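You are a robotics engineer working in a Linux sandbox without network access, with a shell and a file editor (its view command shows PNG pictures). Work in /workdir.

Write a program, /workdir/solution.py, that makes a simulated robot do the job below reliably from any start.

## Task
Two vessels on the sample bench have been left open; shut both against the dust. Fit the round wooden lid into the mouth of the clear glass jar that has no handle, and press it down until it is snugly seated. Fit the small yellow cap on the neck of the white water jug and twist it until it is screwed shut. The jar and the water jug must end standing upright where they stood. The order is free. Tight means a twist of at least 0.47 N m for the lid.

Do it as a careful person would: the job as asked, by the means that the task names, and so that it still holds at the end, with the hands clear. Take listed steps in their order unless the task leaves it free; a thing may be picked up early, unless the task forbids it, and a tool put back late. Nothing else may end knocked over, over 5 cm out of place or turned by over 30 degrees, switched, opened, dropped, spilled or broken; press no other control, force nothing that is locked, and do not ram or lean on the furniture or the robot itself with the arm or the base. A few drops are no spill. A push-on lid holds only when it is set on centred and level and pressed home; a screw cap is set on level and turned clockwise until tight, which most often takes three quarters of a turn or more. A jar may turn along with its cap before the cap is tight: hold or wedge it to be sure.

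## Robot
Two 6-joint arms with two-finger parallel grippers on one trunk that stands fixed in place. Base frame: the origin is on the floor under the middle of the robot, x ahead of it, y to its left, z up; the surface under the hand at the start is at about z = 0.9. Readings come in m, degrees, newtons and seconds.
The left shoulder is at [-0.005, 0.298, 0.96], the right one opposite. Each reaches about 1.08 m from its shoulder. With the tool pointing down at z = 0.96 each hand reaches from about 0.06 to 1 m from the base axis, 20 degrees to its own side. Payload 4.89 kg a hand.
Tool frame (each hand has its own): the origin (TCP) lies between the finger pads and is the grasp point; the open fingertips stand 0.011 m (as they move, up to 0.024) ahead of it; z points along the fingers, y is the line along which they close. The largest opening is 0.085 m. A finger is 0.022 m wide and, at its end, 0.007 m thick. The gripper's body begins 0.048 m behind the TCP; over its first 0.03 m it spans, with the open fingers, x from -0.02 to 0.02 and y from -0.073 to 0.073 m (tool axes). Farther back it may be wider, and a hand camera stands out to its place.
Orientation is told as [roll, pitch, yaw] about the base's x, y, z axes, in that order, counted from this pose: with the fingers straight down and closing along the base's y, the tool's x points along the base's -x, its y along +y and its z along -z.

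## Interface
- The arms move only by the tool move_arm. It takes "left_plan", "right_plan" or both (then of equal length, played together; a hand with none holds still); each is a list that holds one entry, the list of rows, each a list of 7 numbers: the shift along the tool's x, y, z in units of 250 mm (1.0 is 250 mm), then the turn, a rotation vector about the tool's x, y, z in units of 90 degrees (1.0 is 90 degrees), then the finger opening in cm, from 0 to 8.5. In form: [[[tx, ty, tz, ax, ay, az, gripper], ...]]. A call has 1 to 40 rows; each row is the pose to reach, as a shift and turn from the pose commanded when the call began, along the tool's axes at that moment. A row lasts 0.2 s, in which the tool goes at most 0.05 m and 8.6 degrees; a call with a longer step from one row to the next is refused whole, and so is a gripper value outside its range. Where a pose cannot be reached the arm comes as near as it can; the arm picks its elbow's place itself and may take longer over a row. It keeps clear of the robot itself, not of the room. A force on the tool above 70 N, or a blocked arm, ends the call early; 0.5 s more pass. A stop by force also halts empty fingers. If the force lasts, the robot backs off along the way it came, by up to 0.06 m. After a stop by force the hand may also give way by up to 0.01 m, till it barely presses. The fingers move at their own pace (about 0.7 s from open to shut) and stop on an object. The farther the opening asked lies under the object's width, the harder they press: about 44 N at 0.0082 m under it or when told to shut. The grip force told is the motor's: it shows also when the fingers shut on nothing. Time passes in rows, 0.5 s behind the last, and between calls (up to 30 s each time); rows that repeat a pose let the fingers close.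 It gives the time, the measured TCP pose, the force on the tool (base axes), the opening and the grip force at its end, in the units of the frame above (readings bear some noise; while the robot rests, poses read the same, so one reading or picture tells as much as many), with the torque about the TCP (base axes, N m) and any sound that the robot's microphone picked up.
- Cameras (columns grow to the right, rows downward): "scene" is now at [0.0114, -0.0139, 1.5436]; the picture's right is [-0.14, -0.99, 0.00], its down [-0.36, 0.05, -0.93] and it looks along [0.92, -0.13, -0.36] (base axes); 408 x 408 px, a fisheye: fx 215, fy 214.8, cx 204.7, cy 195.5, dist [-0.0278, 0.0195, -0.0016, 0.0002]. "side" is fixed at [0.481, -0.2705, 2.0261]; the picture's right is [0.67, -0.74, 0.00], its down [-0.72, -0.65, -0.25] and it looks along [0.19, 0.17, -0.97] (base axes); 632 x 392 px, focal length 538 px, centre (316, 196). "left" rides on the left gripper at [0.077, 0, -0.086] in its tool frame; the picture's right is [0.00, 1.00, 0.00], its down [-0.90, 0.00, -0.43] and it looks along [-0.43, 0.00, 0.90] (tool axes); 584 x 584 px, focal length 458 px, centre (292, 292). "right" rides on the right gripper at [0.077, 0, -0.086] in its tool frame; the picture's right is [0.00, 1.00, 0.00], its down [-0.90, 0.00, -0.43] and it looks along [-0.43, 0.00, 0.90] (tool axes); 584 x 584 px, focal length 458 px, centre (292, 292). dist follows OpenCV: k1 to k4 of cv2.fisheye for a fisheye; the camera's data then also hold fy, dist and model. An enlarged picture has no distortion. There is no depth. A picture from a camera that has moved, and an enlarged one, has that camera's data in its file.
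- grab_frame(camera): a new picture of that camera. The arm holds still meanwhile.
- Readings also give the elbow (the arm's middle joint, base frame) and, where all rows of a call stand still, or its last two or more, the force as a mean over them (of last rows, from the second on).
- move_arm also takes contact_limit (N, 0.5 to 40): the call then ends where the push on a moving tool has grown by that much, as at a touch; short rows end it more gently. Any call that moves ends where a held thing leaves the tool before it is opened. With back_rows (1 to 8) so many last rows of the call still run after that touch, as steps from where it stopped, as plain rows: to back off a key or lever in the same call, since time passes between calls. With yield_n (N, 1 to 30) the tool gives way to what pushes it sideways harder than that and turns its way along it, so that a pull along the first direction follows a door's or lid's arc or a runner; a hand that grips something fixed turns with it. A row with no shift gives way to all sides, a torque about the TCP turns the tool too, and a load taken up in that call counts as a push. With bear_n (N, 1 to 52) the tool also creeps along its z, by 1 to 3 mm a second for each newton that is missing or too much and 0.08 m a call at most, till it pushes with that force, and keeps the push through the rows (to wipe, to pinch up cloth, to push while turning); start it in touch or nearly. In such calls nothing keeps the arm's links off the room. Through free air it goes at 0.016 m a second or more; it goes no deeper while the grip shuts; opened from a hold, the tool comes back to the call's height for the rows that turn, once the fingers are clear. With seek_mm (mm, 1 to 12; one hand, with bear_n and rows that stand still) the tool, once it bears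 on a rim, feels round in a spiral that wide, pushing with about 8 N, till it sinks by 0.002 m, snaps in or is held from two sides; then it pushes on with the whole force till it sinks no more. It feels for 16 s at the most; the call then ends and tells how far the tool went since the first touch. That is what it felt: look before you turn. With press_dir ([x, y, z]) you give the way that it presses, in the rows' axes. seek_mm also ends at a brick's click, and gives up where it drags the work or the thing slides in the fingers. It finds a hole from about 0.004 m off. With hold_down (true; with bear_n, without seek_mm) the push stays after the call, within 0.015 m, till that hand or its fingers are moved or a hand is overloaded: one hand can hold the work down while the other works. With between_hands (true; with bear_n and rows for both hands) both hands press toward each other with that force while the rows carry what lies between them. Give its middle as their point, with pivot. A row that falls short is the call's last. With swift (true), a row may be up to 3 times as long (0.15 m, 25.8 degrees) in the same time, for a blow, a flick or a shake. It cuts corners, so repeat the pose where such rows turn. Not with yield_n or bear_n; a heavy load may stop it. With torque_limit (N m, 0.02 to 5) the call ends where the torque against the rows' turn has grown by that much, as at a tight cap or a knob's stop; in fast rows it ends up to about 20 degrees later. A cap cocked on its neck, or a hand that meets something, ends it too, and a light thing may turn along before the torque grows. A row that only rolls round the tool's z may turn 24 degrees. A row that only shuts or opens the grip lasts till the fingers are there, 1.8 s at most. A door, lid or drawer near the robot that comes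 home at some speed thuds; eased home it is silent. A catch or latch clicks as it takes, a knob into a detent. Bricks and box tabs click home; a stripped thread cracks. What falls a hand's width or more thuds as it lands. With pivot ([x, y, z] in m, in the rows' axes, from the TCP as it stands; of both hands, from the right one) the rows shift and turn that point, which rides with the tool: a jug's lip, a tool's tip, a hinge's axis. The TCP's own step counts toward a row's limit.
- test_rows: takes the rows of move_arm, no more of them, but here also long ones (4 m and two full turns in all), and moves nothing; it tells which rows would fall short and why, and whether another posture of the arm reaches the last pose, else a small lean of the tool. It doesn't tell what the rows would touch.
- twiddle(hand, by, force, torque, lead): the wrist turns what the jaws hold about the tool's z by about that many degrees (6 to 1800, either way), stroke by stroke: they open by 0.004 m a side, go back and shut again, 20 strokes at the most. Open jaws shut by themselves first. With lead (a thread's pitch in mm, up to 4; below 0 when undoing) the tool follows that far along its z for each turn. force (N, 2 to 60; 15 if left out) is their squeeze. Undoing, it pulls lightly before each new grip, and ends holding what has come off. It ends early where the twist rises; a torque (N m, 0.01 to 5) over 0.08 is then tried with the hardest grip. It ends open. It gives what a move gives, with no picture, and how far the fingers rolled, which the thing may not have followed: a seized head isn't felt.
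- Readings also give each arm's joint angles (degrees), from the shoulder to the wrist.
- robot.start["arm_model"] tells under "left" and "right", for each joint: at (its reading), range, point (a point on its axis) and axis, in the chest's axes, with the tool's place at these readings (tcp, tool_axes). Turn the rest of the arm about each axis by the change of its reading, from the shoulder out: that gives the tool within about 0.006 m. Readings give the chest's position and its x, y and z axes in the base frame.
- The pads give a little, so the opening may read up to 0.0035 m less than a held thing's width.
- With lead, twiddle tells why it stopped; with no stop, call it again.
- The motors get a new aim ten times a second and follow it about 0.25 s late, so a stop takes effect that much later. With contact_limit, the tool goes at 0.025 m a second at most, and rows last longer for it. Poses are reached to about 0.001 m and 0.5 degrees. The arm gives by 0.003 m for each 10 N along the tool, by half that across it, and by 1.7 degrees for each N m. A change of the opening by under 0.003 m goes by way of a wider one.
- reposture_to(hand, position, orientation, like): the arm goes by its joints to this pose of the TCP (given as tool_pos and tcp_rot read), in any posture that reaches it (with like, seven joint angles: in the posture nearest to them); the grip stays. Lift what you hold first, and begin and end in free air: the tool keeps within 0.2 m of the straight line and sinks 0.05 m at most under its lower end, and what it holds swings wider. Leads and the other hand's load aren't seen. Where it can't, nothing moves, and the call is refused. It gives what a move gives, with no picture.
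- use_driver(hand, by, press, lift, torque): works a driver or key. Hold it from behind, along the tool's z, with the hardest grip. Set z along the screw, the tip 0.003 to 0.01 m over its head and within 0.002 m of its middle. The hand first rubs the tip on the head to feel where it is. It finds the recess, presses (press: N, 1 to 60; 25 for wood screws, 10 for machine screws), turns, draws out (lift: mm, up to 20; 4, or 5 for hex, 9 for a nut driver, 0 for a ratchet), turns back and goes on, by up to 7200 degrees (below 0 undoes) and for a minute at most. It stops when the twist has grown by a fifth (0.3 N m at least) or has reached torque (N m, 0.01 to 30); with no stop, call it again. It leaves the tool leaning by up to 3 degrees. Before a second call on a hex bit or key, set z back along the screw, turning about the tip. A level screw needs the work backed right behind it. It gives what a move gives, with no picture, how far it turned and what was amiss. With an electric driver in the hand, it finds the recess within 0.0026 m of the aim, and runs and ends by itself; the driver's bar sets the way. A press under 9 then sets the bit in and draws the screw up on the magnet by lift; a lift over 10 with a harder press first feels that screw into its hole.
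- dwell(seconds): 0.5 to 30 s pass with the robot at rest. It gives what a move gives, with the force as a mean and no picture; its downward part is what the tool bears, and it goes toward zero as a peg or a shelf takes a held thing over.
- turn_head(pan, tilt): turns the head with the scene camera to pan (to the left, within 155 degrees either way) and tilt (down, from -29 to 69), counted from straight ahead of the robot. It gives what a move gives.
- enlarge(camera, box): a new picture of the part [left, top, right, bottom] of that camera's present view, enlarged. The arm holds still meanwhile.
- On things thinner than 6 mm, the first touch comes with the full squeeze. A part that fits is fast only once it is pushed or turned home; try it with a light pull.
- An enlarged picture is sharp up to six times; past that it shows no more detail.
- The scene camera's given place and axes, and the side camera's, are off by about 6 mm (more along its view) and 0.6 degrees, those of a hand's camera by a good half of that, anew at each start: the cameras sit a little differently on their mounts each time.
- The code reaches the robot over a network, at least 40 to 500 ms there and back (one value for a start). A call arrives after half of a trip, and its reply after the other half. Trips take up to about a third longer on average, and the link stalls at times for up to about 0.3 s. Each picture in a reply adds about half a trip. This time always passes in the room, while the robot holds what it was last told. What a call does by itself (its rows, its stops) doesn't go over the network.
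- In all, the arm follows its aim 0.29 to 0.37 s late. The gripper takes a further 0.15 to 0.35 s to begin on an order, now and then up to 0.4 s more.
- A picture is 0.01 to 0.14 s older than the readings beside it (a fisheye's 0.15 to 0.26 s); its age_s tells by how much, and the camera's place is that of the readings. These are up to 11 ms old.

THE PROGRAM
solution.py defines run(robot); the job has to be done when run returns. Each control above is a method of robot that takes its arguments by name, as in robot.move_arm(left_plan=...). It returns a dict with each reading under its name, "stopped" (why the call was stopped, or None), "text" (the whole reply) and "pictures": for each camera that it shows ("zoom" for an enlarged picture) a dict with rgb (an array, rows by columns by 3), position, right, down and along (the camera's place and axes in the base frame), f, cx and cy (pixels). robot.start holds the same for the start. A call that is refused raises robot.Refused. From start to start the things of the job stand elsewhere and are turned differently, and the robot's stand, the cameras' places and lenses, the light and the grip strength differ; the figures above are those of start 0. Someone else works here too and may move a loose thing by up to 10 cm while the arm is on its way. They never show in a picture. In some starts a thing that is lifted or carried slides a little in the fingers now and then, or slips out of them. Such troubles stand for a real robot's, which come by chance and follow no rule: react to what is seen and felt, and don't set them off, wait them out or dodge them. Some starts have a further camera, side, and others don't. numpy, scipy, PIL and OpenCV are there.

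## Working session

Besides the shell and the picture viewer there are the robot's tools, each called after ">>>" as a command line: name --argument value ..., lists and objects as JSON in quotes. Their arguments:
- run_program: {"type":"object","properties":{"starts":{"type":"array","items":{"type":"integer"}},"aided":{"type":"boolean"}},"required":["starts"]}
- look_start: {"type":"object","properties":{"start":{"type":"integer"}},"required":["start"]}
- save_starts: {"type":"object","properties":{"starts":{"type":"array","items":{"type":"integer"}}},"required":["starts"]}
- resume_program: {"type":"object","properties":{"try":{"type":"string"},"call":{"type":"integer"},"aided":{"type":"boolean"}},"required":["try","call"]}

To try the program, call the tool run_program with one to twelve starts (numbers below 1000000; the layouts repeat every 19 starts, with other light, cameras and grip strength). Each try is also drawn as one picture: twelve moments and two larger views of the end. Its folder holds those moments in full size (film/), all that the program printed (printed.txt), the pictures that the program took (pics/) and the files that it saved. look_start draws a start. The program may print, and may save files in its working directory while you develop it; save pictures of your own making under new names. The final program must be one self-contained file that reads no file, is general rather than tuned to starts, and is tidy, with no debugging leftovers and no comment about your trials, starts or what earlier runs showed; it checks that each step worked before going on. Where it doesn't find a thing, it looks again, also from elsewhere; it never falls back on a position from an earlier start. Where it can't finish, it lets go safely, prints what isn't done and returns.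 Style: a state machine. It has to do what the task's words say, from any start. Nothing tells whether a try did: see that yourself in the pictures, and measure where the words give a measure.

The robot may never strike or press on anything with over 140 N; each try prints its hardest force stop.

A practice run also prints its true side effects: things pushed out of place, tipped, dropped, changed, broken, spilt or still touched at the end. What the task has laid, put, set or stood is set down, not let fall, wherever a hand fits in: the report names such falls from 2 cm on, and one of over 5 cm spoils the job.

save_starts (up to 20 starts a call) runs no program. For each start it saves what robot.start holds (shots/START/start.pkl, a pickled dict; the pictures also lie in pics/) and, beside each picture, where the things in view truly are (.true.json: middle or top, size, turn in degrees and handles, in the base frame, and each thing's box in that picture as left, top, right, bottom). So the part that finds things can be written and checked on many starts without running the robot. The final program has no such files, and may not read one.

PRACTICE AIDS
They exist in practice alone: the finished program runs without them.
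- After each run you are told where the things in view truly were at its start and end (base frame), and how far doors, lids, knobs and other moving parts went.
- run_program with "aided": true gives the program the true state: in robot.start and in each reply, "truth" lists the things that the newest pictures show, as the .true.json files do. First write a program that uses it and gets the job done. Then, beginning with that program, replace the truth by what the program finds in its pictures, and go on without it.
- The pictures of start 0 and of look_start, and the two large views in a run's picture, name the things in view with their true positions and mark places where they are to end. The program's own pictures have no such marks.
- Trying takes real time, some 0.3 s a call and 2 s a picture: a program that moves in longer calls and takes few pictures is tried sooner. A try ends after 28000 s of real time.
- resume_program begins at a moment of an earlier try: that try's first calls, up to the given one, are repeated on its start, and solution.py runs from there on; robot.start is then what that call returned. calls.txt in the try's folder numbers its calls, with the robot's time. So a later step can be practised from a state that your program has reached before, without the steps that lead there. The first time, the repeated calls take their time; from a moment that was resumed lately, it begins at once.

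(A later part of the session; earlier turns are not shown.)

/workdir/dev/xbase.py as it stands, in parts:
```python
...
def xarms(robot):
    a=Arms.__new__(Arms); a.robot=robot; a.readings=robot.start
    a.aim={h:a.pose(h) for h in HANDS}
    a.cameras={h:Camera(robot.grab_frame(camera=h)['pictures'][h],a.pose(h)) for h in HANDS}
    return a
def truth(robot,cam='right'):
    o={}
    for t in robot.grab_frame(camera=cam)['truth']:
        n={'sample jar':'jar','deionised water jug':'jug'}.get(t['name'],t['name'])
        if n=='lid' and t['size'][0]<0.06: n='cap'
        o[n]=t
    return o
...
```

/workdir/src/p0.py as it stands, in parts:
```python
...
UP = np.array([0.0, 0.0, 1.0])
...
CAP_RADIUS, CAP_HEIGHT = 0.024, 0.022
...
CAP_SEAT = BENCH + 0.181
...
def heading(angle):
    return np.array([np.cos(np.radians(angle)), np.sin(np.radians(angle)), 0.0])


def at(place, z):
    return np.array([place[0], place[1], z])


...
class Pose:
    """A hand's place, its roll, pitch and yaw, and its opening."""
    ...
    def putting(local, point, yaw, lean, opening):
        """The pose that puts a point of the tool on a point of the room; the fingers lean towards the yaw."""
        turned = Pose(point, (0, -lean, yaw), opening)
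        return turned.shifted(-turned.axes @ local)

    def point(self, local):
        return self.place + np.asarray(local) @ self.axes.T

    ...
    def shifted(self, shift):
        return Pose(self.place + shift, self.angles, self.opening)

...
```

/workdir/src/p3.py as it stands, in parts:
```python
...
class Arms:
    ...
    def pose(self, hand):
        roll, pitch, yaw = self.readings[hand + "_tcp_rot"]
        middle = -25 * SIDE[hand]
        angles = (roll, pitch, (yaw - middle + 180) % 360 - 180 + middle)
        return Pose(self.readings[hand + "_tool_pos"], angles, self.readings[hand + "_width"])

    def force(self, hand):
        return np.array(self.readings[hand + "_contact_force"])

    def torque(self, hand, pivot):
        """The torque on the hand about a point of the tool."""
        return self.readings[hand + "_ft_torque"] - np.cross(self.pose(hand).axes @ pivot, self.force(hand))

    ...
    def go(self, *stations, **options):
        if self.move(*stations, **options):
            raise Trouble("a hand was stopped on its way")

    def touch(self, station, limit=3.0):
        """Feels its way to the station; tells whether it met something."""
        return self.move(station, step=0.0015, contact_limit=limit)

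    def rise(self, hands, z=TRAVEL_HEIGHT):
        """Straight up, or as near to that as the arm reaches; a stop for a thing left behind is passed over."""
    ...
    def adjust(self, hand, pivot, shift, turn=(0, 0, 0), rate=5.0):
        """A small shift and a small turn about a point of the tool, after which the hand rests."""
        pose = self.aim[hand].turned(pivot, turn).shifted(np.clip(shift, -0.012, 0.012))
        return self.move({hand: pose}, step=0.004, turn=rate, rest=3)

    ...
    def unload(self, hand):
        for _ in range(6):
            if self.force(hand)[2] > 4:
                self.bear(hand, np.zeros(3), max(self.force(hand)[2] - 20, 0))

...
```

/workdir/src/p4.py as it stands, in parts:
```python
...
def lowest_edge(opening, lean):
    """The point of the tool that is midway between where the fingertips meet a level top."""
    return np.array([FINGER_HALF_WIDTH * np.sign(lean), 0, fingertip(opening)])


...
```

View /workdir/runs/030_start58/film.png

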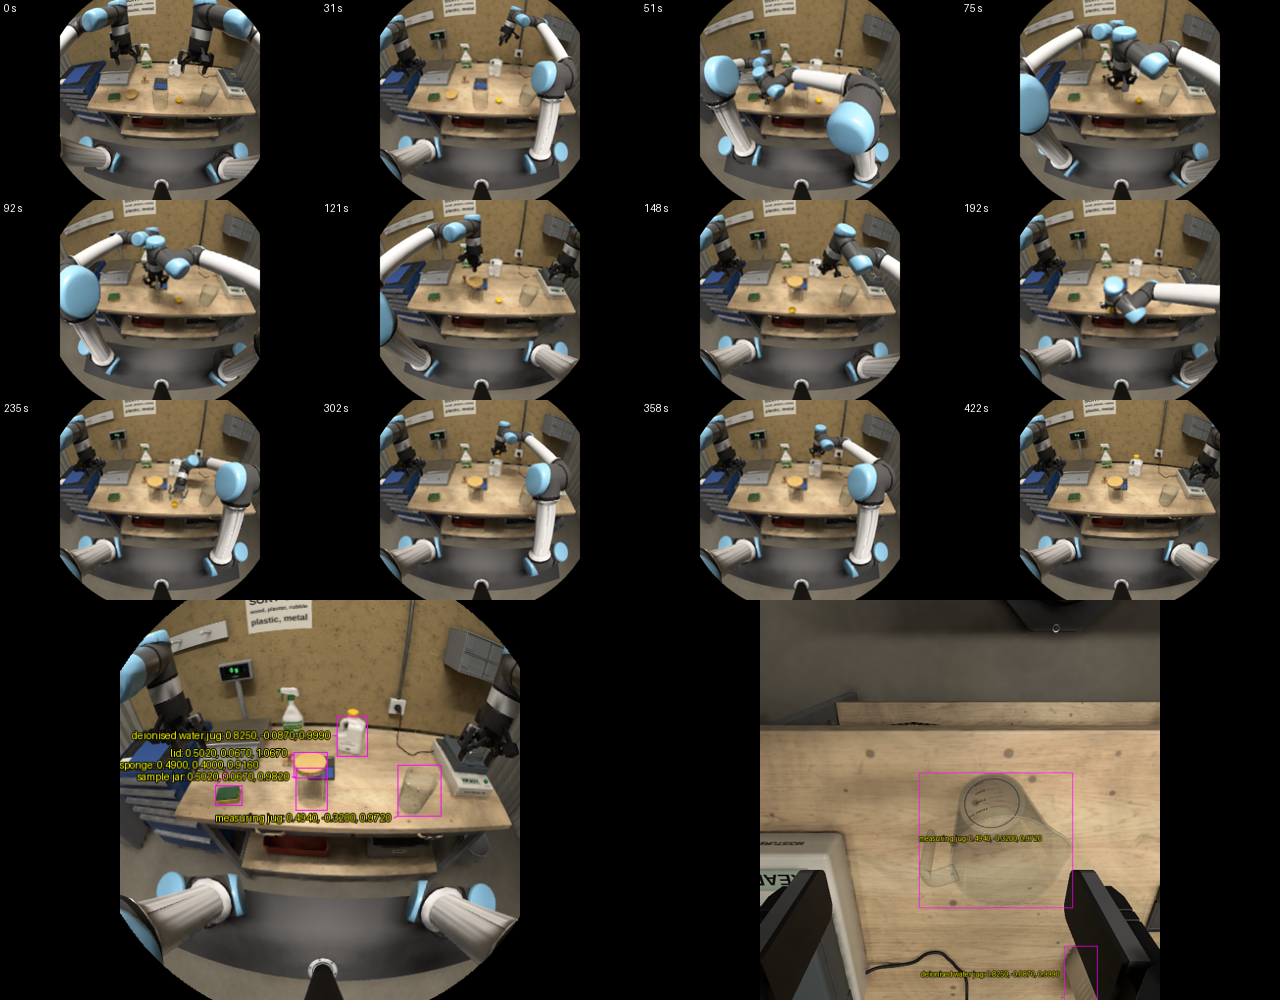

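```bash
cd /workdir && sed -n '/== run_cap_down/,$p' runs/030_start57/log.txt | cut -c1-210 | sed -n '1,110p'
```

```text
== run_cap_down #76
  #77 t178 R [0.846, -0.3606, 1.1466] [0.2, -22.0, 4.0] F[-0.3, -0.1, -0.9] T[0.0, 0.0, 0.0] w0.0645 g0.2 
  #78 t180 R [0.8514, -0.3634, 1.1501] [-0.3, -22.0, 59.1] F[0.0, 0.0, 0.8] T[-0.03, 0.01, -0.02] w0.0645 g0.1 
  #79 look right jar [0.6, 0.01, 0.982] y109.0 t0 jug [0.854, -0.359, 0.999] y-85.0 t0 cap [0.854, -0.359, 1.093] y74.0 t0
   search yellow 1.081 [ 0.855  -0.3577] 0.72
   spot jug moved 1.6 err [0.7 1. ]
  #80 t182 R [0.8526, -0.3619, 1.1344] [0.4, -22.0, 58.7] F[-0.2, -0.5, 0.7] T[-0.02, 0.05, 0.01] w0.0645 g0.0 
  #81 t185 R [0.8518, -0.3629, 1.1079] [-0.1, -22.0, 58.9] F[0.2, -0.7, -0.4] T[0.0, -0.04, -0.01] w0.0645 g0.0 
  #82 t188 R [0.8517, -0.3629, 1.108] [0.0, -22.0, 58.9] F[-0.3, 0.8, -0.3] T[-0.02, 0.0, 0.0] w0.0474 g28.9 
  #83 t190 R [0.8516, -0.3629, 1.1079] [-0.2, -22.2, 59.0] F[1.8, 0.2, 14.7] T[0.06, 0.18, 0.04] w0.0474 g28.8 
  #84 t192 R [0.8506, -0.3624, 1.1076] [-0.5, -22.5, 43.8] F[2.0, 0.9, 19.7] T[0.03, -0.08, 0.08] w0.0474 g29.0 
  #85 t194 R [0.8498, -0.3613, 1.1075] [-0.5, -22.7, 28.0] F[-1.7, -1.9, 15.3] T[-0.27, -0.13, 0.03] w0.0474 g29.0 
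  #86 t197 R [0.8492, -0.3602, 1.1071] [-0.3, -22.9, 12.2] F[0.9, -1.4, 17.6] T[-0.1, -0.05, 0.0] w0.0474 g28.4 
  #87 t199 R [0.8491, -0.3589, 1.1071] [0.0, -22.8, -3.7] F[0.7, -0.4, 16.4] T[0.09, -0.17, -0.02] w0.0474 g29.2 
  #88 t202 R [0.8495, -0.3576, 1.1072] [-0.1, -22.8, -19.2] F[-0.4, -2.5, 17.5] T[0.04, -0.05, 0.0] w0.0474 g28.7 
  #89 t204 R [0.8504, -0.3566, 1.1071] [0.1, -22.8, -35.2] F[-3.8, -2.4, 19.5] T[-0.15, -0.03, -0.01] w0.0474 g28.2 
  #90 t206 R [0.851, -0.3559, 1.1069] [0.4, -22.6, -51.1] F[0.4, -0.7, 17.5] T[-0.17, -0.07, 0.06] w0.0474 g28.3 
  #91 t209 R [0.8511, -0.356, 1.1069] [0.5, -22.3, -51.2] F[-1.5, -1.3, 4.0] T[-0.01, -0.25, 0.01] w0.0474 g28.7 
  #92 t212 R [0.8511, -0.3561, 1.107] [0.7, -22.3, -51.2] F[0.3, 0.2, 0.4] T[0.0, 0.01, 0.0] w0.0651 g0.1 
  #93 t217 R [0.8506, -0.3653, 1.1074] [0.5, -21.8, 59.0] F[0.3, -0.6, 0.4] T[0.0, 0.01, -0.03] w0.0651 g0.0 
  #94 t219 R [0.8503, -0.3654, 1.1073] [0.5, -21.8, 59.0] F[-2.5, -0.7, 0.2] T[0.03, 0.1, 0.02] w0.0475 g28.8 
  #95 t221 R [0.8501, -0.3655, 1.1073] [0.4, -22.1, 59.1] F[-2.1, 1.3, 14.8] T[0.13, 0.22, 0.07] w0.0475 g28.8 
  #96 t224 R [0.8485, -0.3645, 1.107] [0.2, -22.5, 43.5] F[-2.3, 1.4, 18.4] T[0.21, 0.16, 0.07] w0.0475 g28.8 
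  #97 t226 R [0.8472, -0.3628, 1.1067] [0.1, -22.6, 27.7] F[-0.1, 1.1, 16.5] T[0.11, -0.04, 0.06] w0.0475 g28.4 
  #98 t228 R [0.8464, -0.3611, 1.1067] [0.1, -22.8, 12.1] F[-0.3, 0.5, 17.6] T[0.14, -0.05, 0.07] w0.0475 g28.2 
  #99 t231 R [0.8461, -0.359, 1.1066] [0.1, -22.8, -3.4] F[-0.4, 0.4, 17.7] T[0.08, -0.07, 0.02] w0.0475 g28.2 
  #100 t233 R [0.8468, -0.3564, 1.1065] [0.0, -22.6, -19.4] F[0.4, 0.3, 17.4] T[-0.05, -0.15, 0.06] w0.0475 g28.6 
  #101 t236 R [0.8476, -0.355, 1.1064] [0.1, -22.5, -34.9] F[-0.9, 2.2, 18.1] T[-0.24, -0.02, 0.04] w0.0475 g29.0 
  #102 t238 R [0.8489, -0.3534, 1.1062] [0.2, -22.8, -50.6] F[3.3, 1.8, 17.4] T[-0.13, 0.0, 0.02] w0.0475 g28.8 
  #103 t240 R [0.8493, -0.3534, 1.1064] [0.2, -22.3, -51.1] F[-1.7, -1.3, 3.1] T[-0.07, -0.18, -0.01] w0.0475 g28.4 
  #104 t242 R [0.8493, -0.3533, 1.1043] [0.1, -21.8, -51.0] F[-0.2, -0.3, 0.6] T[0.04, 0.03, 0.0] w0.064 g0.1 
  #105 t248 R [0.85, -0.3628, 1.1083] [-0.2, -21.8, 59.3] F[0.1, -0.5, -0.1] T[0.0, -0.03, 0.0] w0.064 g0.1 
  #106 t250 R [0.8508, -0.3633, 1.1084] [-0.2, -21.8, 59.2] F[2.3, -0.9, 0.6] T[-0.02, -0.05, 0.0] w0.047 g29.1 
  #107 t252 R [0.8506, -0.3633, 1.1082] [-0.5, -22.1, 59.3] F[4.0, -0.7, 18.4] T[0.09, 0.26, 0.03] w0.047 g28.9 
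  #108 t255 R [0.8501, -0.3625, 1.1078] [-0.2, -22.3, 43.6] F[0.2, -2.5, 13.6] T[0.0, -0.07, -0.03] w0.047 g28.8 
  #109 t257 R [0.8493, -0.3615, 1.1077] [-0.1, -22.3, 28.3] F[-0.7, 0.4, 17.1] T[0.18, 0.01, 0.31] w0.047 g28.8 
  #110 t259 R [0.8496, -0.3614, 1.1078] [0.3, -22.1, 27.8] F[-1.0, 0.7, 4.3] T[0.29, -0.14, 0.15] w0.047 g28.3 
  #111 t261 R [0.8494, -0.3613, 1.1078] [0.4, -21.9, 27.7] F[-0.6, -1.3, 0.9] T[0.31, -0.01, 0.13] w0.047 g28.0 
  #112 t263 R [0.8503, -0.3617, 1.1077] [-0.3, -21.7, 27.9] F[0.3, -0.7, 0.6] T[0.02, 0.01, 0.0] w0.064 g0.0 
== tighten_cap #112
  #113 t265 R [0.85, -0.3616, 1.1691] [-0.3, -21.7, 27.9] F[0.4, 0.1, 0.3] T[0.02, -0.05, 0.0] w0.064 g0.0 
  #114 t267 R [0.8554, -0.3582, 1.1698] [0.0, -22.3, 29.4] F[0.3, -0.8, 0.5] T[-0.02, 0.0, 0.0] w0.0321 g0.0 
  #115 look right jar [0.6, 0.01, 0.982] y109.0 t0 jug [0.854, -0.359, 0.999] y-87.0 t0 cap [0.854, -0.359, 1.091] y-178.0 t0
   search yellow 1.081 [ 0.8541 -0.3614] 0.43
   spot jug moved 2.3 err [-1.7 -0.9]
  #116 t270 R [0.8529, -0.3579, 1.1458] [0.2, -21.6, 29.4] F[-0.5, 0.2, -0.1] T[0.01, 0.01, 0.01] w0.0321 g0.1 
  #117 t273 R [0.8533, -0.3597, 1.1273] [0.2, -21.7, 29.4] F[-1.1, 0.0, 0.4] T[0.0, -0.02, 0.0] w0.0321 g0.1 ['stopped in row 15 (right hand): the force on the tool changed by as much as was asked; the commande
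(top -2.0)
  #118 t276 R [0.8528, -0.3592, 1.1267] [-0.4, -22.5, 29.3] F[1.2, 0.9, 17.3] T[0.06, -0.05, 0.1] w0.0328 g2.6 
   twist 0.10
  #119 t278 R [0.8523, -0.3588, 1.1262] [-0.7, -23.0, 29.3] F[-0.3, 1.9, 36.8] T[0.01, -0.03, -0.04] w0.0343 g5.8 
   twist -0.04
  #120 t280 R [0.8523, -0.3594, 1.1256] [-0.5, -23.7, 29.5] F[-0.5, 0.9, 54.8] T[-0.04, 0.02, -0.09] w0.0365 g11.3 
   twist -0.09
  #121 t282 R [0.8525, -0.3599, 1.1255] [-0.2, -24.1, 29.7] F[0.5, -0.2, 58.4] T[0.01, 0.08, -0.18] w0.0373 g12.9 
   twist -0.18
  #122 t284 R [0.8524, -0.3601, 1.1256] [-0.1, -24.2, 29.7] F[1.3, 2.5, 61.9] T[0.1, 0.05, -0.13] w0.0376 g14.4 
   twist -0.13
  #123 t286 R [0.8524, -0.3594, 1.1255] [-0.2, -24.1, 25.8] F[-0.9, 1.4, 63.9] T[-0.17, -0.02, 0.41] w0.0381 g15.1 
   twist 0.41
  #124 t288 R [0.8527, -0.3596, 1.1255] [-0.1, -24.1, 23.2] F[0.0, 1.6, 61.8] T[-0.14, 0.03, 0.49] w0.0381 g14.1 
   twist 0.49
  #125 t290 R [0.8529, -0.3598, 1.1254] [0.1, -24.4, 20.9] F[-0.1, 0.8, 61.3] T[-0.17, -0.06, 0.54] w0.0381 g14.5 
   twist 0.54
  #126 t292 R [0.8534, -0.36, 1.1252] [0.1, -24.3, 18.3] F[0.6, -0.6, 62.3] T[-0.3, -0.04, 0.47] w0.0381 g15.8 
   twist 0.47
  #127 t294 R [0.8544, -0.36, 1.125] [0.0, -24.4, 15.7] F[3.6, 0.2, 60.5] T[-0.3, -0.11, 0.4] w0.0381 g14.9 
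   twist 0.40
  #128 t296 R [0.855, -0.3605, 1.1249] [0.1, -24.5, 12.9] F[6.1, 0.0, 60.3] T[-0.3, -0.2, 0.38] w0.0388 g16.1 
   twist 0.38
  #129 t298 R [0.8555, -0.3608, 1.1248] [0.0, -24.5, 10.2] F[4.0, -2.3, 62.8] T[-0.44, -0.13, 0.15] w0.0378 g16.7 
   twist 0.15
  #130 t301 R [0.856, -0.3611, 1.125] [0.2, -23.9, 10.0] F[0.0, -3.1, 47.4] T[-0.35, 0.02, 0.2] w0.0374 g11.7 
  #131 t303 R [0.8563, -0.3613, 1.1257] [0.6, -23.2, 9.7] F[-1.5, -4.2, 31.1] T[-0.2, 0.05, 0.09] w0.0352 g6.5 
  #132 t305 R [0.8563, -0.3624, 1.1263] [1.2, -22.9, 9.4] F[-1.1, -0.1, 16.9] T[-0.05, 0.05, 0.07] w0.0331 g1.2 
  #133 t307 R [0.8559, -0.3615, 1.1274] [1.6, -22.3, 9.2] F[-0.9, -0.9, -0.3] T[0.0, -0.02, 0.01] w0.0465 g0.1 ['stopped in row 6 (right hand): the held thing left the tool; the commanded pose is now the measur
   #133 stopped in row 6 (right hand): the held thing left the tool; the commanded pose is now the measured one
  #134 t308 R [0.8558, -0.3607, 1.1695] [1.5, -22.2, 9.2] F[-0.2, -0.5, -0.7] T[0.01, 0.03, 0.0] w0.0328 g0.0 

AGAIN its twist came to only 0.52 N m
== tighten_cap #134
  #135 t310 R [0.8543, -0.3596, 1.1682] [0.0, -22.0, 29.5] F[-0.6, -0.4, 0.1] T[0.02, -0.04, 0.0] w0.0328 g0.0 
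  #136 look right jar [0.6, 0.01, 0.982] y109.0 t0 jug [0.854, -0.359, 0.999] y-87.0 t0 cap [0.854, -0.359, 1.091] y175.0 t0
   search yellow 1.081 [ 0.8541 -0.3614] 0.43
   spot jug moved 0.4 err [-2.  -0.7]
  #137 t312 R [0.8539, -0.3582, 1.1447] [0.0, -22.1, 29.5] F[1.4, 0.2, -1.1] T[-0.01, 0.03, -0.02] w0.0328 g0.0 
  #138 t316 R [0.8528, -0.3597, 1.1271] [0.0, -22.0, 29.4] F[-0.9, -0.5, 0.2] T[0.02, 0.01, 0.03] w0.0328 g0.1 ['stopped in row 15 (right hand): the force on the tool changed by as much as was asked; the comman
(top -2.2)
  #139 t319 R [0.8526, -0.3594, 1.1267] [-0.3, -22.3, 29.5] F[-0.1, 0.9, 16.0] T[0.03, 0.05, 0.0] w0.0333 g1.3 
   twist 0.00
  #140 t322 R [0.8519, -0.3589, 1.1261] [-0.8, -23.2, 29.6] F[0.6, 1.1, 36.2] T[0.0, 0.03, -0.1] w0.0344 g6.1 
   twist -0.10
  #141 t325 R [0.8519, -0.3594, 1.1256] [-0.4, -23.8, 29.5] F[1.8, 0.3, 53.8] T[-0.2, 0.06, -0.04] w0.0369 g10.9 
   twist -0.04
  #142 t327 R [0.8518, -0.3598, 1.1256] [-0.3, -24.2, 29.6] F[-0.1, 3.0, 63.1] T[0.01, 0.11, -0.05] w0.0359 g12.9 
   twist -0.05
  #143 t328 R [0.8521, -0.3603, 1.1256] [0.2, -24.0, 29.6] F[0.5, 0.9, 60.5] T[0.0, 0.07, 0.01] w0.0359 g12.8 
   twist 0.01
  #144 t330 R [0.8526, -0.3591, 1.1254] [-0.7, -24.0, 25.7] F[-0.4, 1.0, 64.0] T[-0.36, -0.06, 0.46] w0.0368 g13.7 
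   twist 0.46
  #145 t332 R [0.8536, -0.3595, 1.1255] [-0.3, -24.2, 23.1] F[3.2, -0.7, 61.5] T[-0.46, -0.12, 0.38] w0.0368 g13.2 
   twist 0.38
  #146 t334 R [0.854, -0.3596, 1.1254] [-0.4, -24.6, 20.8] F[3.0, -1.4, 60.5] T[-0.47, -0.16, 0.35] w0.0368 g13.6 
   twist 0.35
  #147 t336 R [0.8548, -0.36, 1.125] [-0.1, -24.5, 18.2] F[5.5, -2.0, 61.7] T[-0.49, -0.2, 0.33] w0.0371 g14.3 
   twist 0.33
  #148 t338 R [0.8557, -0.3602, 1.1252] [0.1, -24.6, 15.5] F[8.0, -4.4, 60.4] T[-0.64, -0.31, 0.36] w0.0371 g14.3 
   twist 0.36
  #149 t341 R [0.8564, -0.3604, 1.1244] [-0.2, -24.4, 13.1] F[8.4, -5.1, 59.7] T[-0.67, -0.21, 0.23] w0.0391 g15.9 
   twist 0.23
```

```bash
cd /workdir && sed -n '/== tighten_cap #154/,$p' runs/030_start57/log.txt | grep -v twist | cut -c1-130; sed -n '/== tighten_cap/,$p' runs/030_start58/log.txt | grep -v '  twist' | cut -c1-130; ls dev; cat xb.sh; cat dev/xbase.py
```

```text
== tighten_cap #154
  #155 t352 R [0.8534, -0.3599, 1.1695] [-0.2, -22.0, 29.5] F[0.2, 0.3, -0.3] T[-0.03, -0.01, -0.01] w0.0329 g0.1 
  #156 look right jar [0.6, 0.01, 0.982] y109.0 t0 jug [0.853, -0.359, 0.999] y-88.0 t0 cap [0.853, -0.359, 1.091] y174.0 t0
   search yellow 1.081 [ 0.8534 -0.3621] 0.43
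   spot jug moved 0.2 err [-1.2 -0.8]
  #157 t355 R [0.8533, -0.3596, 1.1457] [-0.1, -22.0, 29.4] F[-0.7, -0.1, 0.3] T[0.05, -0.02, 0.01] w0.0329 g0.2 
  #158 t358 R [0.8528, -0.3583, 1.1272] [0.1, -21.9, 29.3] F[0.3, 0.1, 0.8] T[-0.01, 0.0, -0.02] w0.0329 g0.1 ['stopped in row 15 
(top -2.1)
  #159 t361 R [0.8527, -0.3586, 1.1268] [0.0, -22.4, 29.4] F[-0.8, 1.0, 15.4] T[0.09, 0.09, 0.03] w0.0334 g1.8 
  #160 t363 R [0.8522, -0.3585, 1.1264] [-0.2, -23.2, 29.5] F[-0.7, 0.8, 36.0] T[0.07, 0.08, -0.05] w0.0342 g6.1 
  #161 t366 R [0.852, -0.3585, 1.1256] [-0.3, -23.7, 29.6] F[-1.2, 3.0, 55.0] T[0.22, 0.18, -0.05] w0.0363 g11.0 
  #162 t367 R [0.8522, -0.3586, 1.1254] [-0.2, -23.8, 29.6] F[-2.5, 2.6, 58.6] T[0.24, 0.18, -0.03] w0.0365 g12.9 
  #163 t369 R [0.8521, -0.3588, 1.1254] [-0.1, -24.0, 29.6] F[-0.2, 3.8, 60.3] T[0.35, 0.18, -0.03] w0.0373 g13.4 
  #164 t371 R [0.8523, -0.3586, 1.1252] [0.0, -24.1, 25.7] F[-2.4, 5.3, 64.1] T[0.1, 0.13, 0.62] w0.0379 g15.1 
  #165 t373 R [0.8528, -0.3583, 1.1254] [-0.1, -23.7, 23.3] F[-2.0, 3.7, 62.6] T[0.06, 0.19, 0.53] w0.0379 g14.5 
  #166 t375 R [0.8527, -0.3585, 1.1259] [0.1, -23.3, 22.8] F[-0.8, 2.3, 46.8] T[0.05, 0.06, 0.35] w0.0356 g8.6 
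  #167 t377 R [0.8529, -0.3586, 1.1263] [0.2, -22.7, 22.5] F[0.5, -0.4, 29.1] T[-0.04, 0.02, 0.24] w0.034 g4.9 
  #168 t379 R [0.8531, -0.359, 1.1268] [0.4, -22.5, 22.1] F[-2.1, 0.9, 14.1] T[-0.01, 0.03, 0.12] w0.0326 g1.3 
  #169 t381 R [0.8533, -0.3584, 1.1275] [0.7, -22.1, 21.7] F[0.1, -0.3, 0.1] T[-0.03, -0.04, 0.01] w0.0321 g0.3 ['stopped in row 5
   #169 stopped in row 5 (right hand): the held thing left the tool; the commanded pose is now the measured one
  #170 t383 R [0.8533, -0.3575, 1.1679] [0.7, -22.0, 21.7] F[-0.1, 0.5, -0.1] T[-0.01, 0.01, 0.0] w0.0321 g0.0 
== retire #170
  #171 t386 L [0.36, 0.3584, 1.2391] [0.0, 0.1, 0.2] F[-0.2, -0.1, 0.0] T[-0.03, -0.02, -0.02] w0.0851 g0.0 R [0.359, -0.3614, 1.2
== tighten_cap #178
  #179 t388 R [0.8212, -0.0927, 1.1689] [0.1, -21.9, 47.7] F[0.5, 0.6, 0.4] T[-0.02, 0.03, 0.02] w0.0643 g0.1 
  #180 t389 R [0.8238, -0.0864, 1.1693] [-0.3, -22.2, 48.4] F[0.0, 0.4, -0.6] T[0.01, 0.05, -0.03] w0.0336 g0.0 
  #181 look right jar [0.502, 0.067, 0.982] y61.0 t0 jug [0.824, -0.087, 0.999] y73.0 t0 cap [0.824, -0.087, 1.091] y-46.0 t0 lid 
   search yellow 1.081 [ 0.8241 -0.0866] 0.44
   spot jug moved 2.0 err [-1.7 -1.5]
  #182 t391 R [0.8234, -0.0886, 1.145] [0.1, -21.9, 48.8] F[-0.3, -0.3, 0.4] T[0.02, -0.01, -0.03] w0.0336 g0.0 
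  #183 t395 R [0.8229, -0.0867, 1.1274] [0.1, -21.9, 48.8] F[0.3, 0.3, 0.2] T[0.02, 0.01, -0.05] w0.0336 g0.0 ['stopped in row 16 
(top -1.8)
  #184 t397 R [0.8228, -0.0872, 1.1266] [-0.1, -22.5, 48.6] F[-1.2, 0.7, 17.5] T[0.05, 0.11, 0.09] w0.0337 g2.6 
  #185 t399 R [0.8225, -0.0871, 1.1262] [-0.3, -23.0, 48.6] F[-2.6, 0.3, 36.0] T[0.1, 0.17, 0.05] w0.0354 g6.6 
  #186 t401 R [0.8215, -0.0867, 1.126] [-0.8, -23.9, 48.6] F[0.5, 4.7, 55.9] T[0.14, 0.09, -0.1] w0.0369 g11.3 
  #187 t402 R [0.8227, -0.0877, 1.1258] [0.1, -23.8, 48.7] F[-0.1, 4.0, 60.6] T[0.2, 0.21, -0.1] w0.0373 g12.8 
  #188 t404 R [0.8231, -0.0879, 1.1258] [0.2, -23.7, 48.8] F[-2.6, 2.8, 61.1] T[0.19, 0.3, -0.08] w0.0373 g13.2 
  #189 t406 R [0.8222, -0.0865, 1.1256] [-0.4, -23.7, 44.9] F[-3.5, 0.4, 60.9] T[-0.03, 0.13, 0.39] w0.0375 g13.7 
  #190 t408 R [0.8223, -0.087, 1.1256] [0.0, -24.2, 42.3] F[-1.7, 3.3, 61.8] T[-0.03, 0.04, 0.52] w0.0371 g12.9 
  #191 t409 R [0.8228, -0.0874, 1.1256] [0.3, -24.3, 40.1] F[-3.2, 2.4, 61.7] T[0.07, 0.17, 0.56] w0.0377 g14.0 
  #192 t411 R [0.823, -0.0873, 1.1255] [0.3, -24.0, 37.6] F[-4.8, 2.9, 64.0] T[0.05, 0.16, 0.64] w0.0377 g13.8 
  #193 t413 R [0.823, -0.0874, 1.1259] [0.3, -23.6, 37.3] F[-1.5, 2.4, 47.3] T[0.03, 0.08, 0.51] w0.0364 g8.9 
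  #194 t414 R [0.8235, -0.0877, 1.126] [0.5, -23.1, 36.9] F[1.0, 1.0, 30.4] T[0.05, 0.03, 0.36] w0.0349 g4.9 
  #195 t416 R [0.8239, -0.0874, 1.1264] [0.7, -22.3, 36.2] F[-4.6, -1.7, 15.6] T[-0.1, 0.09, 0.09] w0.0345 g3.7 
  #196 t418 R [0.8236, -0.087, 1.1274] [0.9, -22.0, 36.0] F[-0.7, 0.8, 1.3] T[-0.01, 0.0, -0.05] w0.0337 g0.0 ['stopped in row 5 (
   #196 stopped in row 5 (right hand): the held thing left the tool; the commanded pose is now the measured one
  #197 t419 R [0.8237, -0.0873, 1.1701] [0.9, -22.0, 36.0] F[-1.3, -0.2, 0.1] T[0.01, 0.01, 0.02] w0.0337 g0.1 
== retire #197
  #198 t422 L [0.3609, 0.3596, 1.2392] [0.1, 0.3, -0.1] F[0.0, 0.8, 0.1] T[0.01, 0.01, -0.01] w0.0852 g0.0 R [0.36, -0.3603, 1.238
c1.py
c2.py
c3.py
c4.py
c5.py
c6.py
c7.py
c8.py
c9.py
cache.py
cal.pkl
data.py
e1.py
e10.py
e11.py
e2.py
e3.py
e4.py
e5.py
e6.py
e7.py
e8.py
e9.py
g1.py
g2.py
hook.py
lib0.py
mont.py
show.py
vis.py
x1.py
x2.py
x3.py
x4.py
x5.py
x6.py
x7.py
x8.py
x9.py
xbase.py
#!/bin/bash
cd /workdir; cat src/p[0-9].py dev/xbase.py dev/$1.py > solution.py; python3 -m py_compile solution.py

np.set_printoptions(precision=3,suppress=True,linewidth=200)
def xarms(robot):
    a=Arms.__new__(Arms); a.robot=robot; a.readings=robot.start
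    a.aim={h:a.pose(h) for h in HANDS}
    a.cameras={h:Camera(robot.grab_frame(camera=h)['pictures'][h],a.pose(h)) for h in HANDS}
    return a
def truth(robot,cam='right'):
    o={}
    for t in robot.grab_frame(camera=cam)['truth']:
        n={'sample jar':'jar','deionised water jug':'jug'}.get(t['name'],t['name'])
        if n=='lid' and t['size'][0]<0.06: n='cap'
        o[n]=t
    return o
def ts(T,*names): return ' '.join('%s %s y%s t%s'%(n,T[n]['centre'],T[n]['yaw'],T[n]['tilt']) for n in names if n in T)
```

```bash
cd /workdir && grep -l "twist\|on_top" dev/x*.py; for f in $(ls -t dev/x[0-9]*.py | head -3); do echo "## $f"; cat $f; done; grep -n "def twist" -A16 src_v1/p4.py
```

```text
## dev/x9.py
def sh(T): return 'lid %s t%s jar %s t%s'%(T['lid']['centre'],T['lid']['tilt'],T['jar']['centre'][:2],T['jar']['tilt'])
def run(robot):
    a=xarms(robot); axis=10
    for h in HANDS: a.aim[h]=a.pose(h).shifted(-a.force(h)*a.GIVE).opened(LID_OPENING)
    def trial(off):
        T=truth(robot); j=np.array(T['jar']['centre'][:2]); c=j+np.array(off)/1000
        p=lambda z:around_lid(c,z,axis,-0.0055)
        z=JAR_TOP+0.003; a.go(p(z),step=0.004,rest=3); out=[]; print(off,'squeeze',a.force('left'),a.pose('left').opening,sh(truth(robot)))
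        for k in range(30):
            z-=0.0015; a.go(p(z),rest=3)
            mid=(a.pose('left').place+a.pose('right').place)/2
            F=sum(a.force(h) for h in HANDS); M=sum(a.torque(h,a.pose(h).local(at(mid,z))) for h in HANDS)
            if F[2]<3: out.append('%.1f'%F[2]); continue
            cop=np.cross(UP,M)[:2]/F[2]
            out.append('[z%.1f F%.1f cop%s]'%((z-LID_SEAT)*1000,F[2],(cop*1000).round()))
            if z<LID_SEAT+0.002: break
            z+=0.003; up=p(z); c=c-0.0015*cop/np.linalg.norm(cop); a.go(up,p(z))
        print('  ',*out,sh(truth(robot)))
        a.move(p(JAR_TOP+0.003),step=0.004)
    for off in ((0,0),(0,-2.5),(-3,0),(0,4),(4,3),(-3,-4)): trial(off)
## dev/x8.py
def sh(T): return 'lid %s t%s jar %s t%s'%(T['lid']['centre'],T['lid']['tilt'],T['jar']['centre'][:2],T['jar']['tilt'])
def run(robot):
    a=xarms(robot); axis=10
    for h in HANDS: a.aim[h]=a.pose(h).shifted(-a.force(h)*a.GIVE).opened(LID_OPENING)
    def trial(off):
        T=truth(robot); j=np.array(T['jar']['centre'][:2]); c=j+np.array(off)/1000
        p=lambda z:around_lid(c,z,axis,-0.0035)
        a.go(p(JAR_TOP+0.005),step=0.004,rest=2)
        a.touch(p(LID_SEAT-0.004),3)
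        print(off,'%.1f'%(1000*np.mean([a.pose(h).place[2]-p(LID_SEAT)[h].place[2] for h in HANDS])),sh(truth(robot)))
        a.move({h:a.aim[h].opened(OPEN) for h in HANDS},rest=3); a.rise(HANDS,1.14); print('  released',sh(truth(robot)))
        back=dict(a.aim); a.go({'right':a.aim['right'].shifted(-0.12*heading(axis+45))})
        tips=lowest_edge(SHUT,0); top=LID_SEAT+LID_HEIGHT; pose=Pose.putting(tips,at(j,top),axis-180,0,SHUT)
        a.go({'left':pose.shifted(0.04*UP)},rest=3); a.go({'left':pose.shifted(0.014*UP)}); a.touch({'left':pose.shifted(-0.008*UP)})
        z0=a.pose('left').point(tips)[2]-top; t0=a.readings['clock']
        a.readings=robot.move_arm(left_plan=[[[0]*7]*3],bear_n=8,seek_mm=7); a.aim['left']=a.pose('left').opened(0)
        ex=[l[:160] for l in a.readings['text'].split('\n') if not l.startswith(('clock','left','right','chest','head'))]
        print('  %.1f -> %.1f'%(z0*1000,(a.pose('left').point(tips)[2]-top)*1000),'%.0fs'%(a.readings['clock']-t0),sh(truth(robot,'left')),ex)
        a.rise(['left'],1.14); a.go({'left':back['left'].opened(LID_OPENING)}); a.go({'right':back['right'].opened(LID_OPENING)})
        T=truth(robot); c=np.array(T['lid']['centre'][:2]); z=T['lid']['centre'][2]-0.0125
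        a.go(around_lid(c,z+0.04,axis,0.008)); a.go(around_lid(c,z,axis,0.008),step=0.01); a.go(around_lid(c,z,axis,-0.0035),step=0.003,rest=2)
        a.go(around_lid(c,JAR_TOP+0.01,axis,-0.0035),step=0.004,rest=2); print('  lifted',sh(truth(robot)))
    for off in ((0,-2.5),(-3,0),(0,4),(4,3)): trial(off)
## dev/x7.py
def sh(T): return 'lid %s t%s jar %s t%s'%(T['lid']['centre'],T['lid']['tilt'],T['jar']['centre'][:2],T['jar']['tilt'])
def run(robot):
    a=xarms(robot); axis=10
    for h in HANDS: a.aim[h]=a.pose(h).shifted(-a.force(h)*a.GIVE).opened(LID_OPENING)
    T=truth(robot); mid=(a.pose('left').place+a.pose('right').place)/2; own=np.array(T['lid']['centre'][:2])-mid[:2]; print('own',own)
    def trial(off):
        T=truth(robot); c=np.array(T['jar']['centre'][:2])+np.array(off)/1000-own
        p=lambda z:around_lid(c,z,axis,-0.0035)
        a.go(p(JAR_TOP+0.005),step=0.004,rest=2); T0=truth(robot)
        a.touch(p(LID_SEAT-0.004),4)
        print(off,'%.1f'%(1000*np.mean([a.pose(h).place[2]-p(LID_SEAT)[h].place[2] for h in HANDS])),sh(T0),'|',sh(truth(robot)),a.force('left'),a.force('right'))
        a.move(p(JAR_TOP+0.005),step=0.004)
    for off in ((0,0),(2,0),(0,-2),(-3,0),(0,3),(4,0),(0,-4),(-5.5,0)): trial(off)
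446:    def twist(self, tips, force, turn):
447-        """One step of turning with the load shared evenly between the fingertips; gives the twist."""
448-        roll, _, yaw = self.arms.aim["right"].angles
449-        evened = np.clip(roll + 1.5 * self.arms.torque("right", tips) @ heading(yaw), -2.5, 2.5)
450-        if self.arms.bear("right", tips, force, turn, evened - roll):
451-            raise Trouble("the hand was stopped while it pressed on the cap")
452-        return self.arms.torque("right", tips)[2]
453-
454-
455-def run(robot):
456-    Job(robot).run()
```

```bash
cd /workdir && grep -l "def twist\|bear(" dev/x*.py; for f in x3 x4 x5; do echo "## $f"; cat dev/$f.py | cut -c1-220; done; ls runs | tail -22 | tr '\n' ' '
```

```text
dev/x2.py
## x3
def run(robot):
    a=xarms(robot); top=1.102; LOG=open('log.txt','w'); N=[0]
    def rel():
        T=truth(robot); return T, (T['jug']['yaw']-T['cap']['yaw']+180)%360-180
    def trial(lean,W,F,turns,limit,y0=45,off=(0,0),pics=False,G=2.0):
        T,r0=rel(); c=np.array(T['cap']['centre'][:2])
        tips=lowest_edge(W,lean); want=[Pose.putting(tips,at(c+off,top),y0,lean,W)]
        on=lambda h:{'right':want[0].shifted(h*UP)}
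        a.go({'right':on(0.03)['right'].opened(W+0.006)}); a.go(on(0.016),rest=2); a.go(on(0.005),step=0.01); a.touch(on(-0.012))
        def step(F,turn,pic=False):
            q=a.pose('right'); f=a.force('right'); w=want[0]
            sh=np.clip((f-F*UP)*[0.00028,0.00028,0.0005],-0.012,0.012)
            da=(w.angles-q.angles)*[0,0.0,0]; mr=a.torque('right',tips)@heading(q.angles[2])
            da=da+np.array([np.clip(q.angles[0]+G*mr,-2,2)-q.angles[0],0,0])
            want[0]=w.turned(tips,np.array([0,0,-turn]))
            n=int(np.ceil(max(abs(turn)/2,1)))
            st=[{'right':a.aim['right'].turned(tips,(da+[0,0,-turn])*s).shifted(sh*s)} for s in np.arange(1,n+1)/n]
            a.move(*st,step=0.004,turn=3,rest=3)
            f=a.force('right'); m=a.torque('right',tips); q=a.pose('right'); h=heading(q.angles[2]); l=heading(q.angles[2]+90); d=q.point(tips)-at(c,top)
            print('F',np.array([f@h,f@l,f[2]]).round(1),'M',np.array([m@h,m@l,m[2]]).round(2),'w',q.opening,a.readings['right_grip_force'],'d',(np.array([d@h,d@l,d[2]])*1000).round(1),q.angles,a.readings['stopped'] or ''
            if pic: snap()
            return m[2],q.opening,m@h
        def snap():
            N[0]+=1; cv2.imwrite('p%02d.png'%N[0],robot.grab_frame(camera='right')['pictures']['right']['rgb'][...,::-1])
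        print('=====',lean,W,F,turns[0],file=LOG)
        if pics: snap()
        for f in (22,44,F,F): step(f,0)
        tw=[]; ws=[]; rs=[]; sg=np.sign(turns[0])
        for t in turns:
            t,w,r=step(F,t); tw.append(t*sg); ws.append(w); rs.append(r)
            if t*sg>limit or w>0.044 or (max(tw)>0.3 and tw[-1]<max(tw)-0.12 and sg>0): break
        if pics: snap()
        a.unload('right',tips); a.rise(['right'],top+0.04)
        T,r1=rel()
        print(lean,W,F,'tw',np.round(tw,2),'w %.4f'%max(ws),'roll %.2f'%rs[-1],'rel',r0,r1,'jug',T['jug']['yaw'])
    a.rise(['right'],top+0.04)
    for lean,W,off in ((50,0.036,(0,0)),(50,0.036,(0.001,-0.001)),(40,0.034,(-0.001,0.001))):
        trial(lean,W,60,[8]+[3]*12,0.66,off=off)
        trial(50,0.036,60,[-3]*4+[-8]*2,0.95,y0=10)
## x4
def tilted(p,pivot,rv):
    R=Rotation.from_rotvec(rv,degrees=True).as_matrix()@(p.axes*[-1,1,-1])
    an=Rotation.from_matrix(R).as_euler('xyz',degrees=True); q=Pose(p.place,an,p.opening)
    return q.shifted(p.point(pivot)-q.point(pivot))
def run(robot):
    a=xarms(robot); top=1.102; LOG=open('log.txt','w'); N=[0]
    def rel():
        T=truth(robot); return T, (T['jug']['yaw']-T['cap']['yaw']+180)%360-180
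    def trial(lean,W,F,turns,limit,y0=45,off=(0,0),G=3.0,K=0.0002,FF=0):
        T,r0=rel(); c=np.array(T['cap']['centre'][:2])
        tips=lowest_edge(W,lean); want=Pose.putting(tips,at(c+off,top),y0,lean,W)
        on=lambda h:{'right':want.shifted(h*UP)}
        a.go({'right':on(0.03)['right'].opened(W+0.006)}); a.go(on(0.016),rest=2); a.go(on(0.005),step=0.01); a.touch(on(-0.012))
        def step(F,turn,tw=0):
            q=a.pose('right'); f=a.force('right'); h=np.cross(q.axes[:,1],UP)
            l=np.cross(UP,h); sh=np.clip((f[2]-F)*0.0005,-0.012,0.012)*UP+K*(f@h)*h+0.6*((want.point(tips)-q.point(tips))@l)*l
            mr=a.torque('right',tips)@h; tilt=np.degrees(q.axes[2,1])
            dr=0.7*(FF-tilt)
            n=int(np.ceil(max(abs(turn)/2,1)))
            st=[{'right':tilted(a.aim['right'],tips,(dr*h-turn*UP)*s).shifted(sh*s)} for s in np.arange(1,n+1)/n]
            a.move(*st,step=0.004,turn=5,rest=3)
            f=a.force('right'); m=a.torque('right',tips); q=a.pose('right'); h=np.cross(q.axes[:,1],UP); l=np.cross(UP,h); d=q.point(tips)-at(c,top)
            print('F',np.array([f@h,f@l,f[2]]).round(1),'M',np.array([m@h,m@l,m[2]]).round(2),'w',q.opening,a.readings['right_grip_force'],'d',(np.array([d@h,d@l,d[2]])*1000).round(1),'tilt %.1f'%np.degrees(q.axes[2,1]),
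            return m[2],q.opening,m@h
        print('=====',lean,W,F,turns[0],file=LOG)
        for f in (22,44,F,F,F): step(f,0)
        tw=[0]; ws=[]; rs=[]; sg=np.sign(turns[0])
        for t in turns:
            t,w,r=step(F,t,tw[-1]); tw.append(t*sg); ws.append(w); rs.append(r)
            if t*sg>limit or w>0.044 or (max(tw)>0.3 and tw[-1]<max(tw)-0.12 and sg>0): break
        a.unload('right',tips); a.rise(['right'],top+0.04)
        T,r1=rel()
        print(lean,W,F,'tw',np.round(tw[1:],2),'w %.4f'%max(ws),'roll %.2f'%rs[-1],'rel',r0,r1,'jug',T['jug']['yaw'])
    a.rise(['right'],top+0.04)
    trial(35,0.033,62,[8]+[3]*12,0.6)
    trial(22,0.031,62,[2]*10,0.9)
    trial(50,0.035,62,[2]*10,0.9)
    trial(35,0.033,62,[2]*10,0.9,FF=0.7)
    trial(12,0.030,62,[2]*10,0.9)
## x5
def tilted(p,pivot,rv):
    R=Rotation.from_rotvec(rv,degrees=True).as_matrix()@(p.axes*[-1,1,-1])
    an=Rotation.from_matrix(R).as_euler('xyz',degrees=True); q=Pose(p.place,an,p.opening)
    return q.shifted(p.point(pivot)-q.point(pivot))
def run(robot):
    a=xarms(robot); a.aim['right']=a.aim['right'].opened(0)
    T=truth(robot); print(ts(T,'cap','jug'))
    piv=a.pose('right').local(np.array(T['cap']['centre'])-0.011*UP)*[1,0,1]; print('piv',piv)
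    def trial(off,tilt=0,yaw=30,limit=4):
        T=truth(robot); c=np.array(T['jug']['centre'][:2]); h=heading(yaw); l=heading(yaw+90)
        p=lambda z:{'right':tilted(Pose.putting(piv,at(c,z)+off[0]*h/1000+off[1]*l/1000,yaw,20,0),piv,tilt*l)}
        a.go(p(NECK_TOP+0.012)); a.go(p(NECK_TOP+0.006),rest=2); T0=truth(robot)
        t=a.touch(p(CAP_SEAT-0.008),limit); f=a.force('right'); T1=truth(robot)
        print(off,tilt,'->',t,'foot %.4f'%a.pose('right').point(piv)[2],'F',f,'| before',ts(T0,'cap','jug'),'| after',ts(T1,'cap','jug'))
        a.move({'right':a.aim['right'].raised(a.aim['right'].place[2]+0.03)},step=0.006)
    for off in ((0,0),(2,0),(-2,0),(0,2),(0,-2),(3,0),(0,-3),(-4,0),(0,4),(5.5,0)): trial(off)
    for t in (4,-4,8,-8): trial((0,0),t)
015_start52 015_start53 015_start54 015_start55 015_start56 016_start40 017_start0 017_start2 018_start2 019_start2 020_start2 021_start2 022_start2 023_start2 024_start2 025_start2 026_start2 027_start2 028_start2 029_start2 030_start57 030_start58 
```

```bash
cd /workdir && cat > dev/x1.py <<'EOF'
def run(robot):
    a=xarms(robot); top=CAP_SEAT+CAP_HEIGHT; G=29
    def rel():
        T=truth(robot); return T, (T['jug']['yaw']-T['cap']['yaw']+180)%360-180
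    a.rise(['right'],top+0.06)
    T,r0=rel(); c=np.array(T['cap']['centre'][:2]); lean=22
    W=0.038-0.175*np.cos(np.radians(lean))/G; tips=lowest_edge(W,lean); want=Pose.putting(tips,at(c,top),30,lean,W)
    on=lambda h:{'right':want.shifted(h*UP)}
    a.go(on(0.03),rest=3); a.go(on(0.006)); a.touch(on(-0.012))
    def show(tag):
        f=a.force('right'); m=a.torque('right',tips); q=a.pose('right'); h=heading(q.angles[2]); l=heading(q.angles[2]+90); d=q.point(tips)-at(c,top)
        print('%-12s'%tag,'F',np.array([f@h,f@l,f[2]]).round(1),'M',np.array([m@h,m@l,m[2]]).round(2),'w',q.opening,a.readings['right_grip_force'],'d',(np.array([d@h,d@l,d[2]])*1000).round(1),q.angles,a.readings['stopped'] or '')
    def step(F,ah=0,ac=0,roll=0,turn=0):
        q=a.pose('right'); f=a.force('right'); h=heading(q.angles[2]); l=heading(q.angles[2]+90)
        a.adjust('right',tips,0.0005*(f[2]-F)*UP+(ah*h+ac*l)/1000,(roll,0,-turn),rate=2.5); show('%g %g %g %g'%(ah,ac,roll,turn))
    for f in (22,44,60,60,60): step(f)
    for ac in (1,1,-2,-2,2): step(60,ac=ac)
    for r in (1,1,-2,-2,2): step(60,roll=r)
    for t in (4,2,2,2): step(60,turn=t)
    for r in (1,1,-2,-2,2): step(60,roll=r,turn=1)
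    for ac in (1,1,-2,-2,2): step(60,ac=ac,turn=1)
    a.unload('right'); a.rise(['right'],top+0.06); print(r0,rel()[1])
EOF
./xb.sh x1
```

```text
(no output)
```

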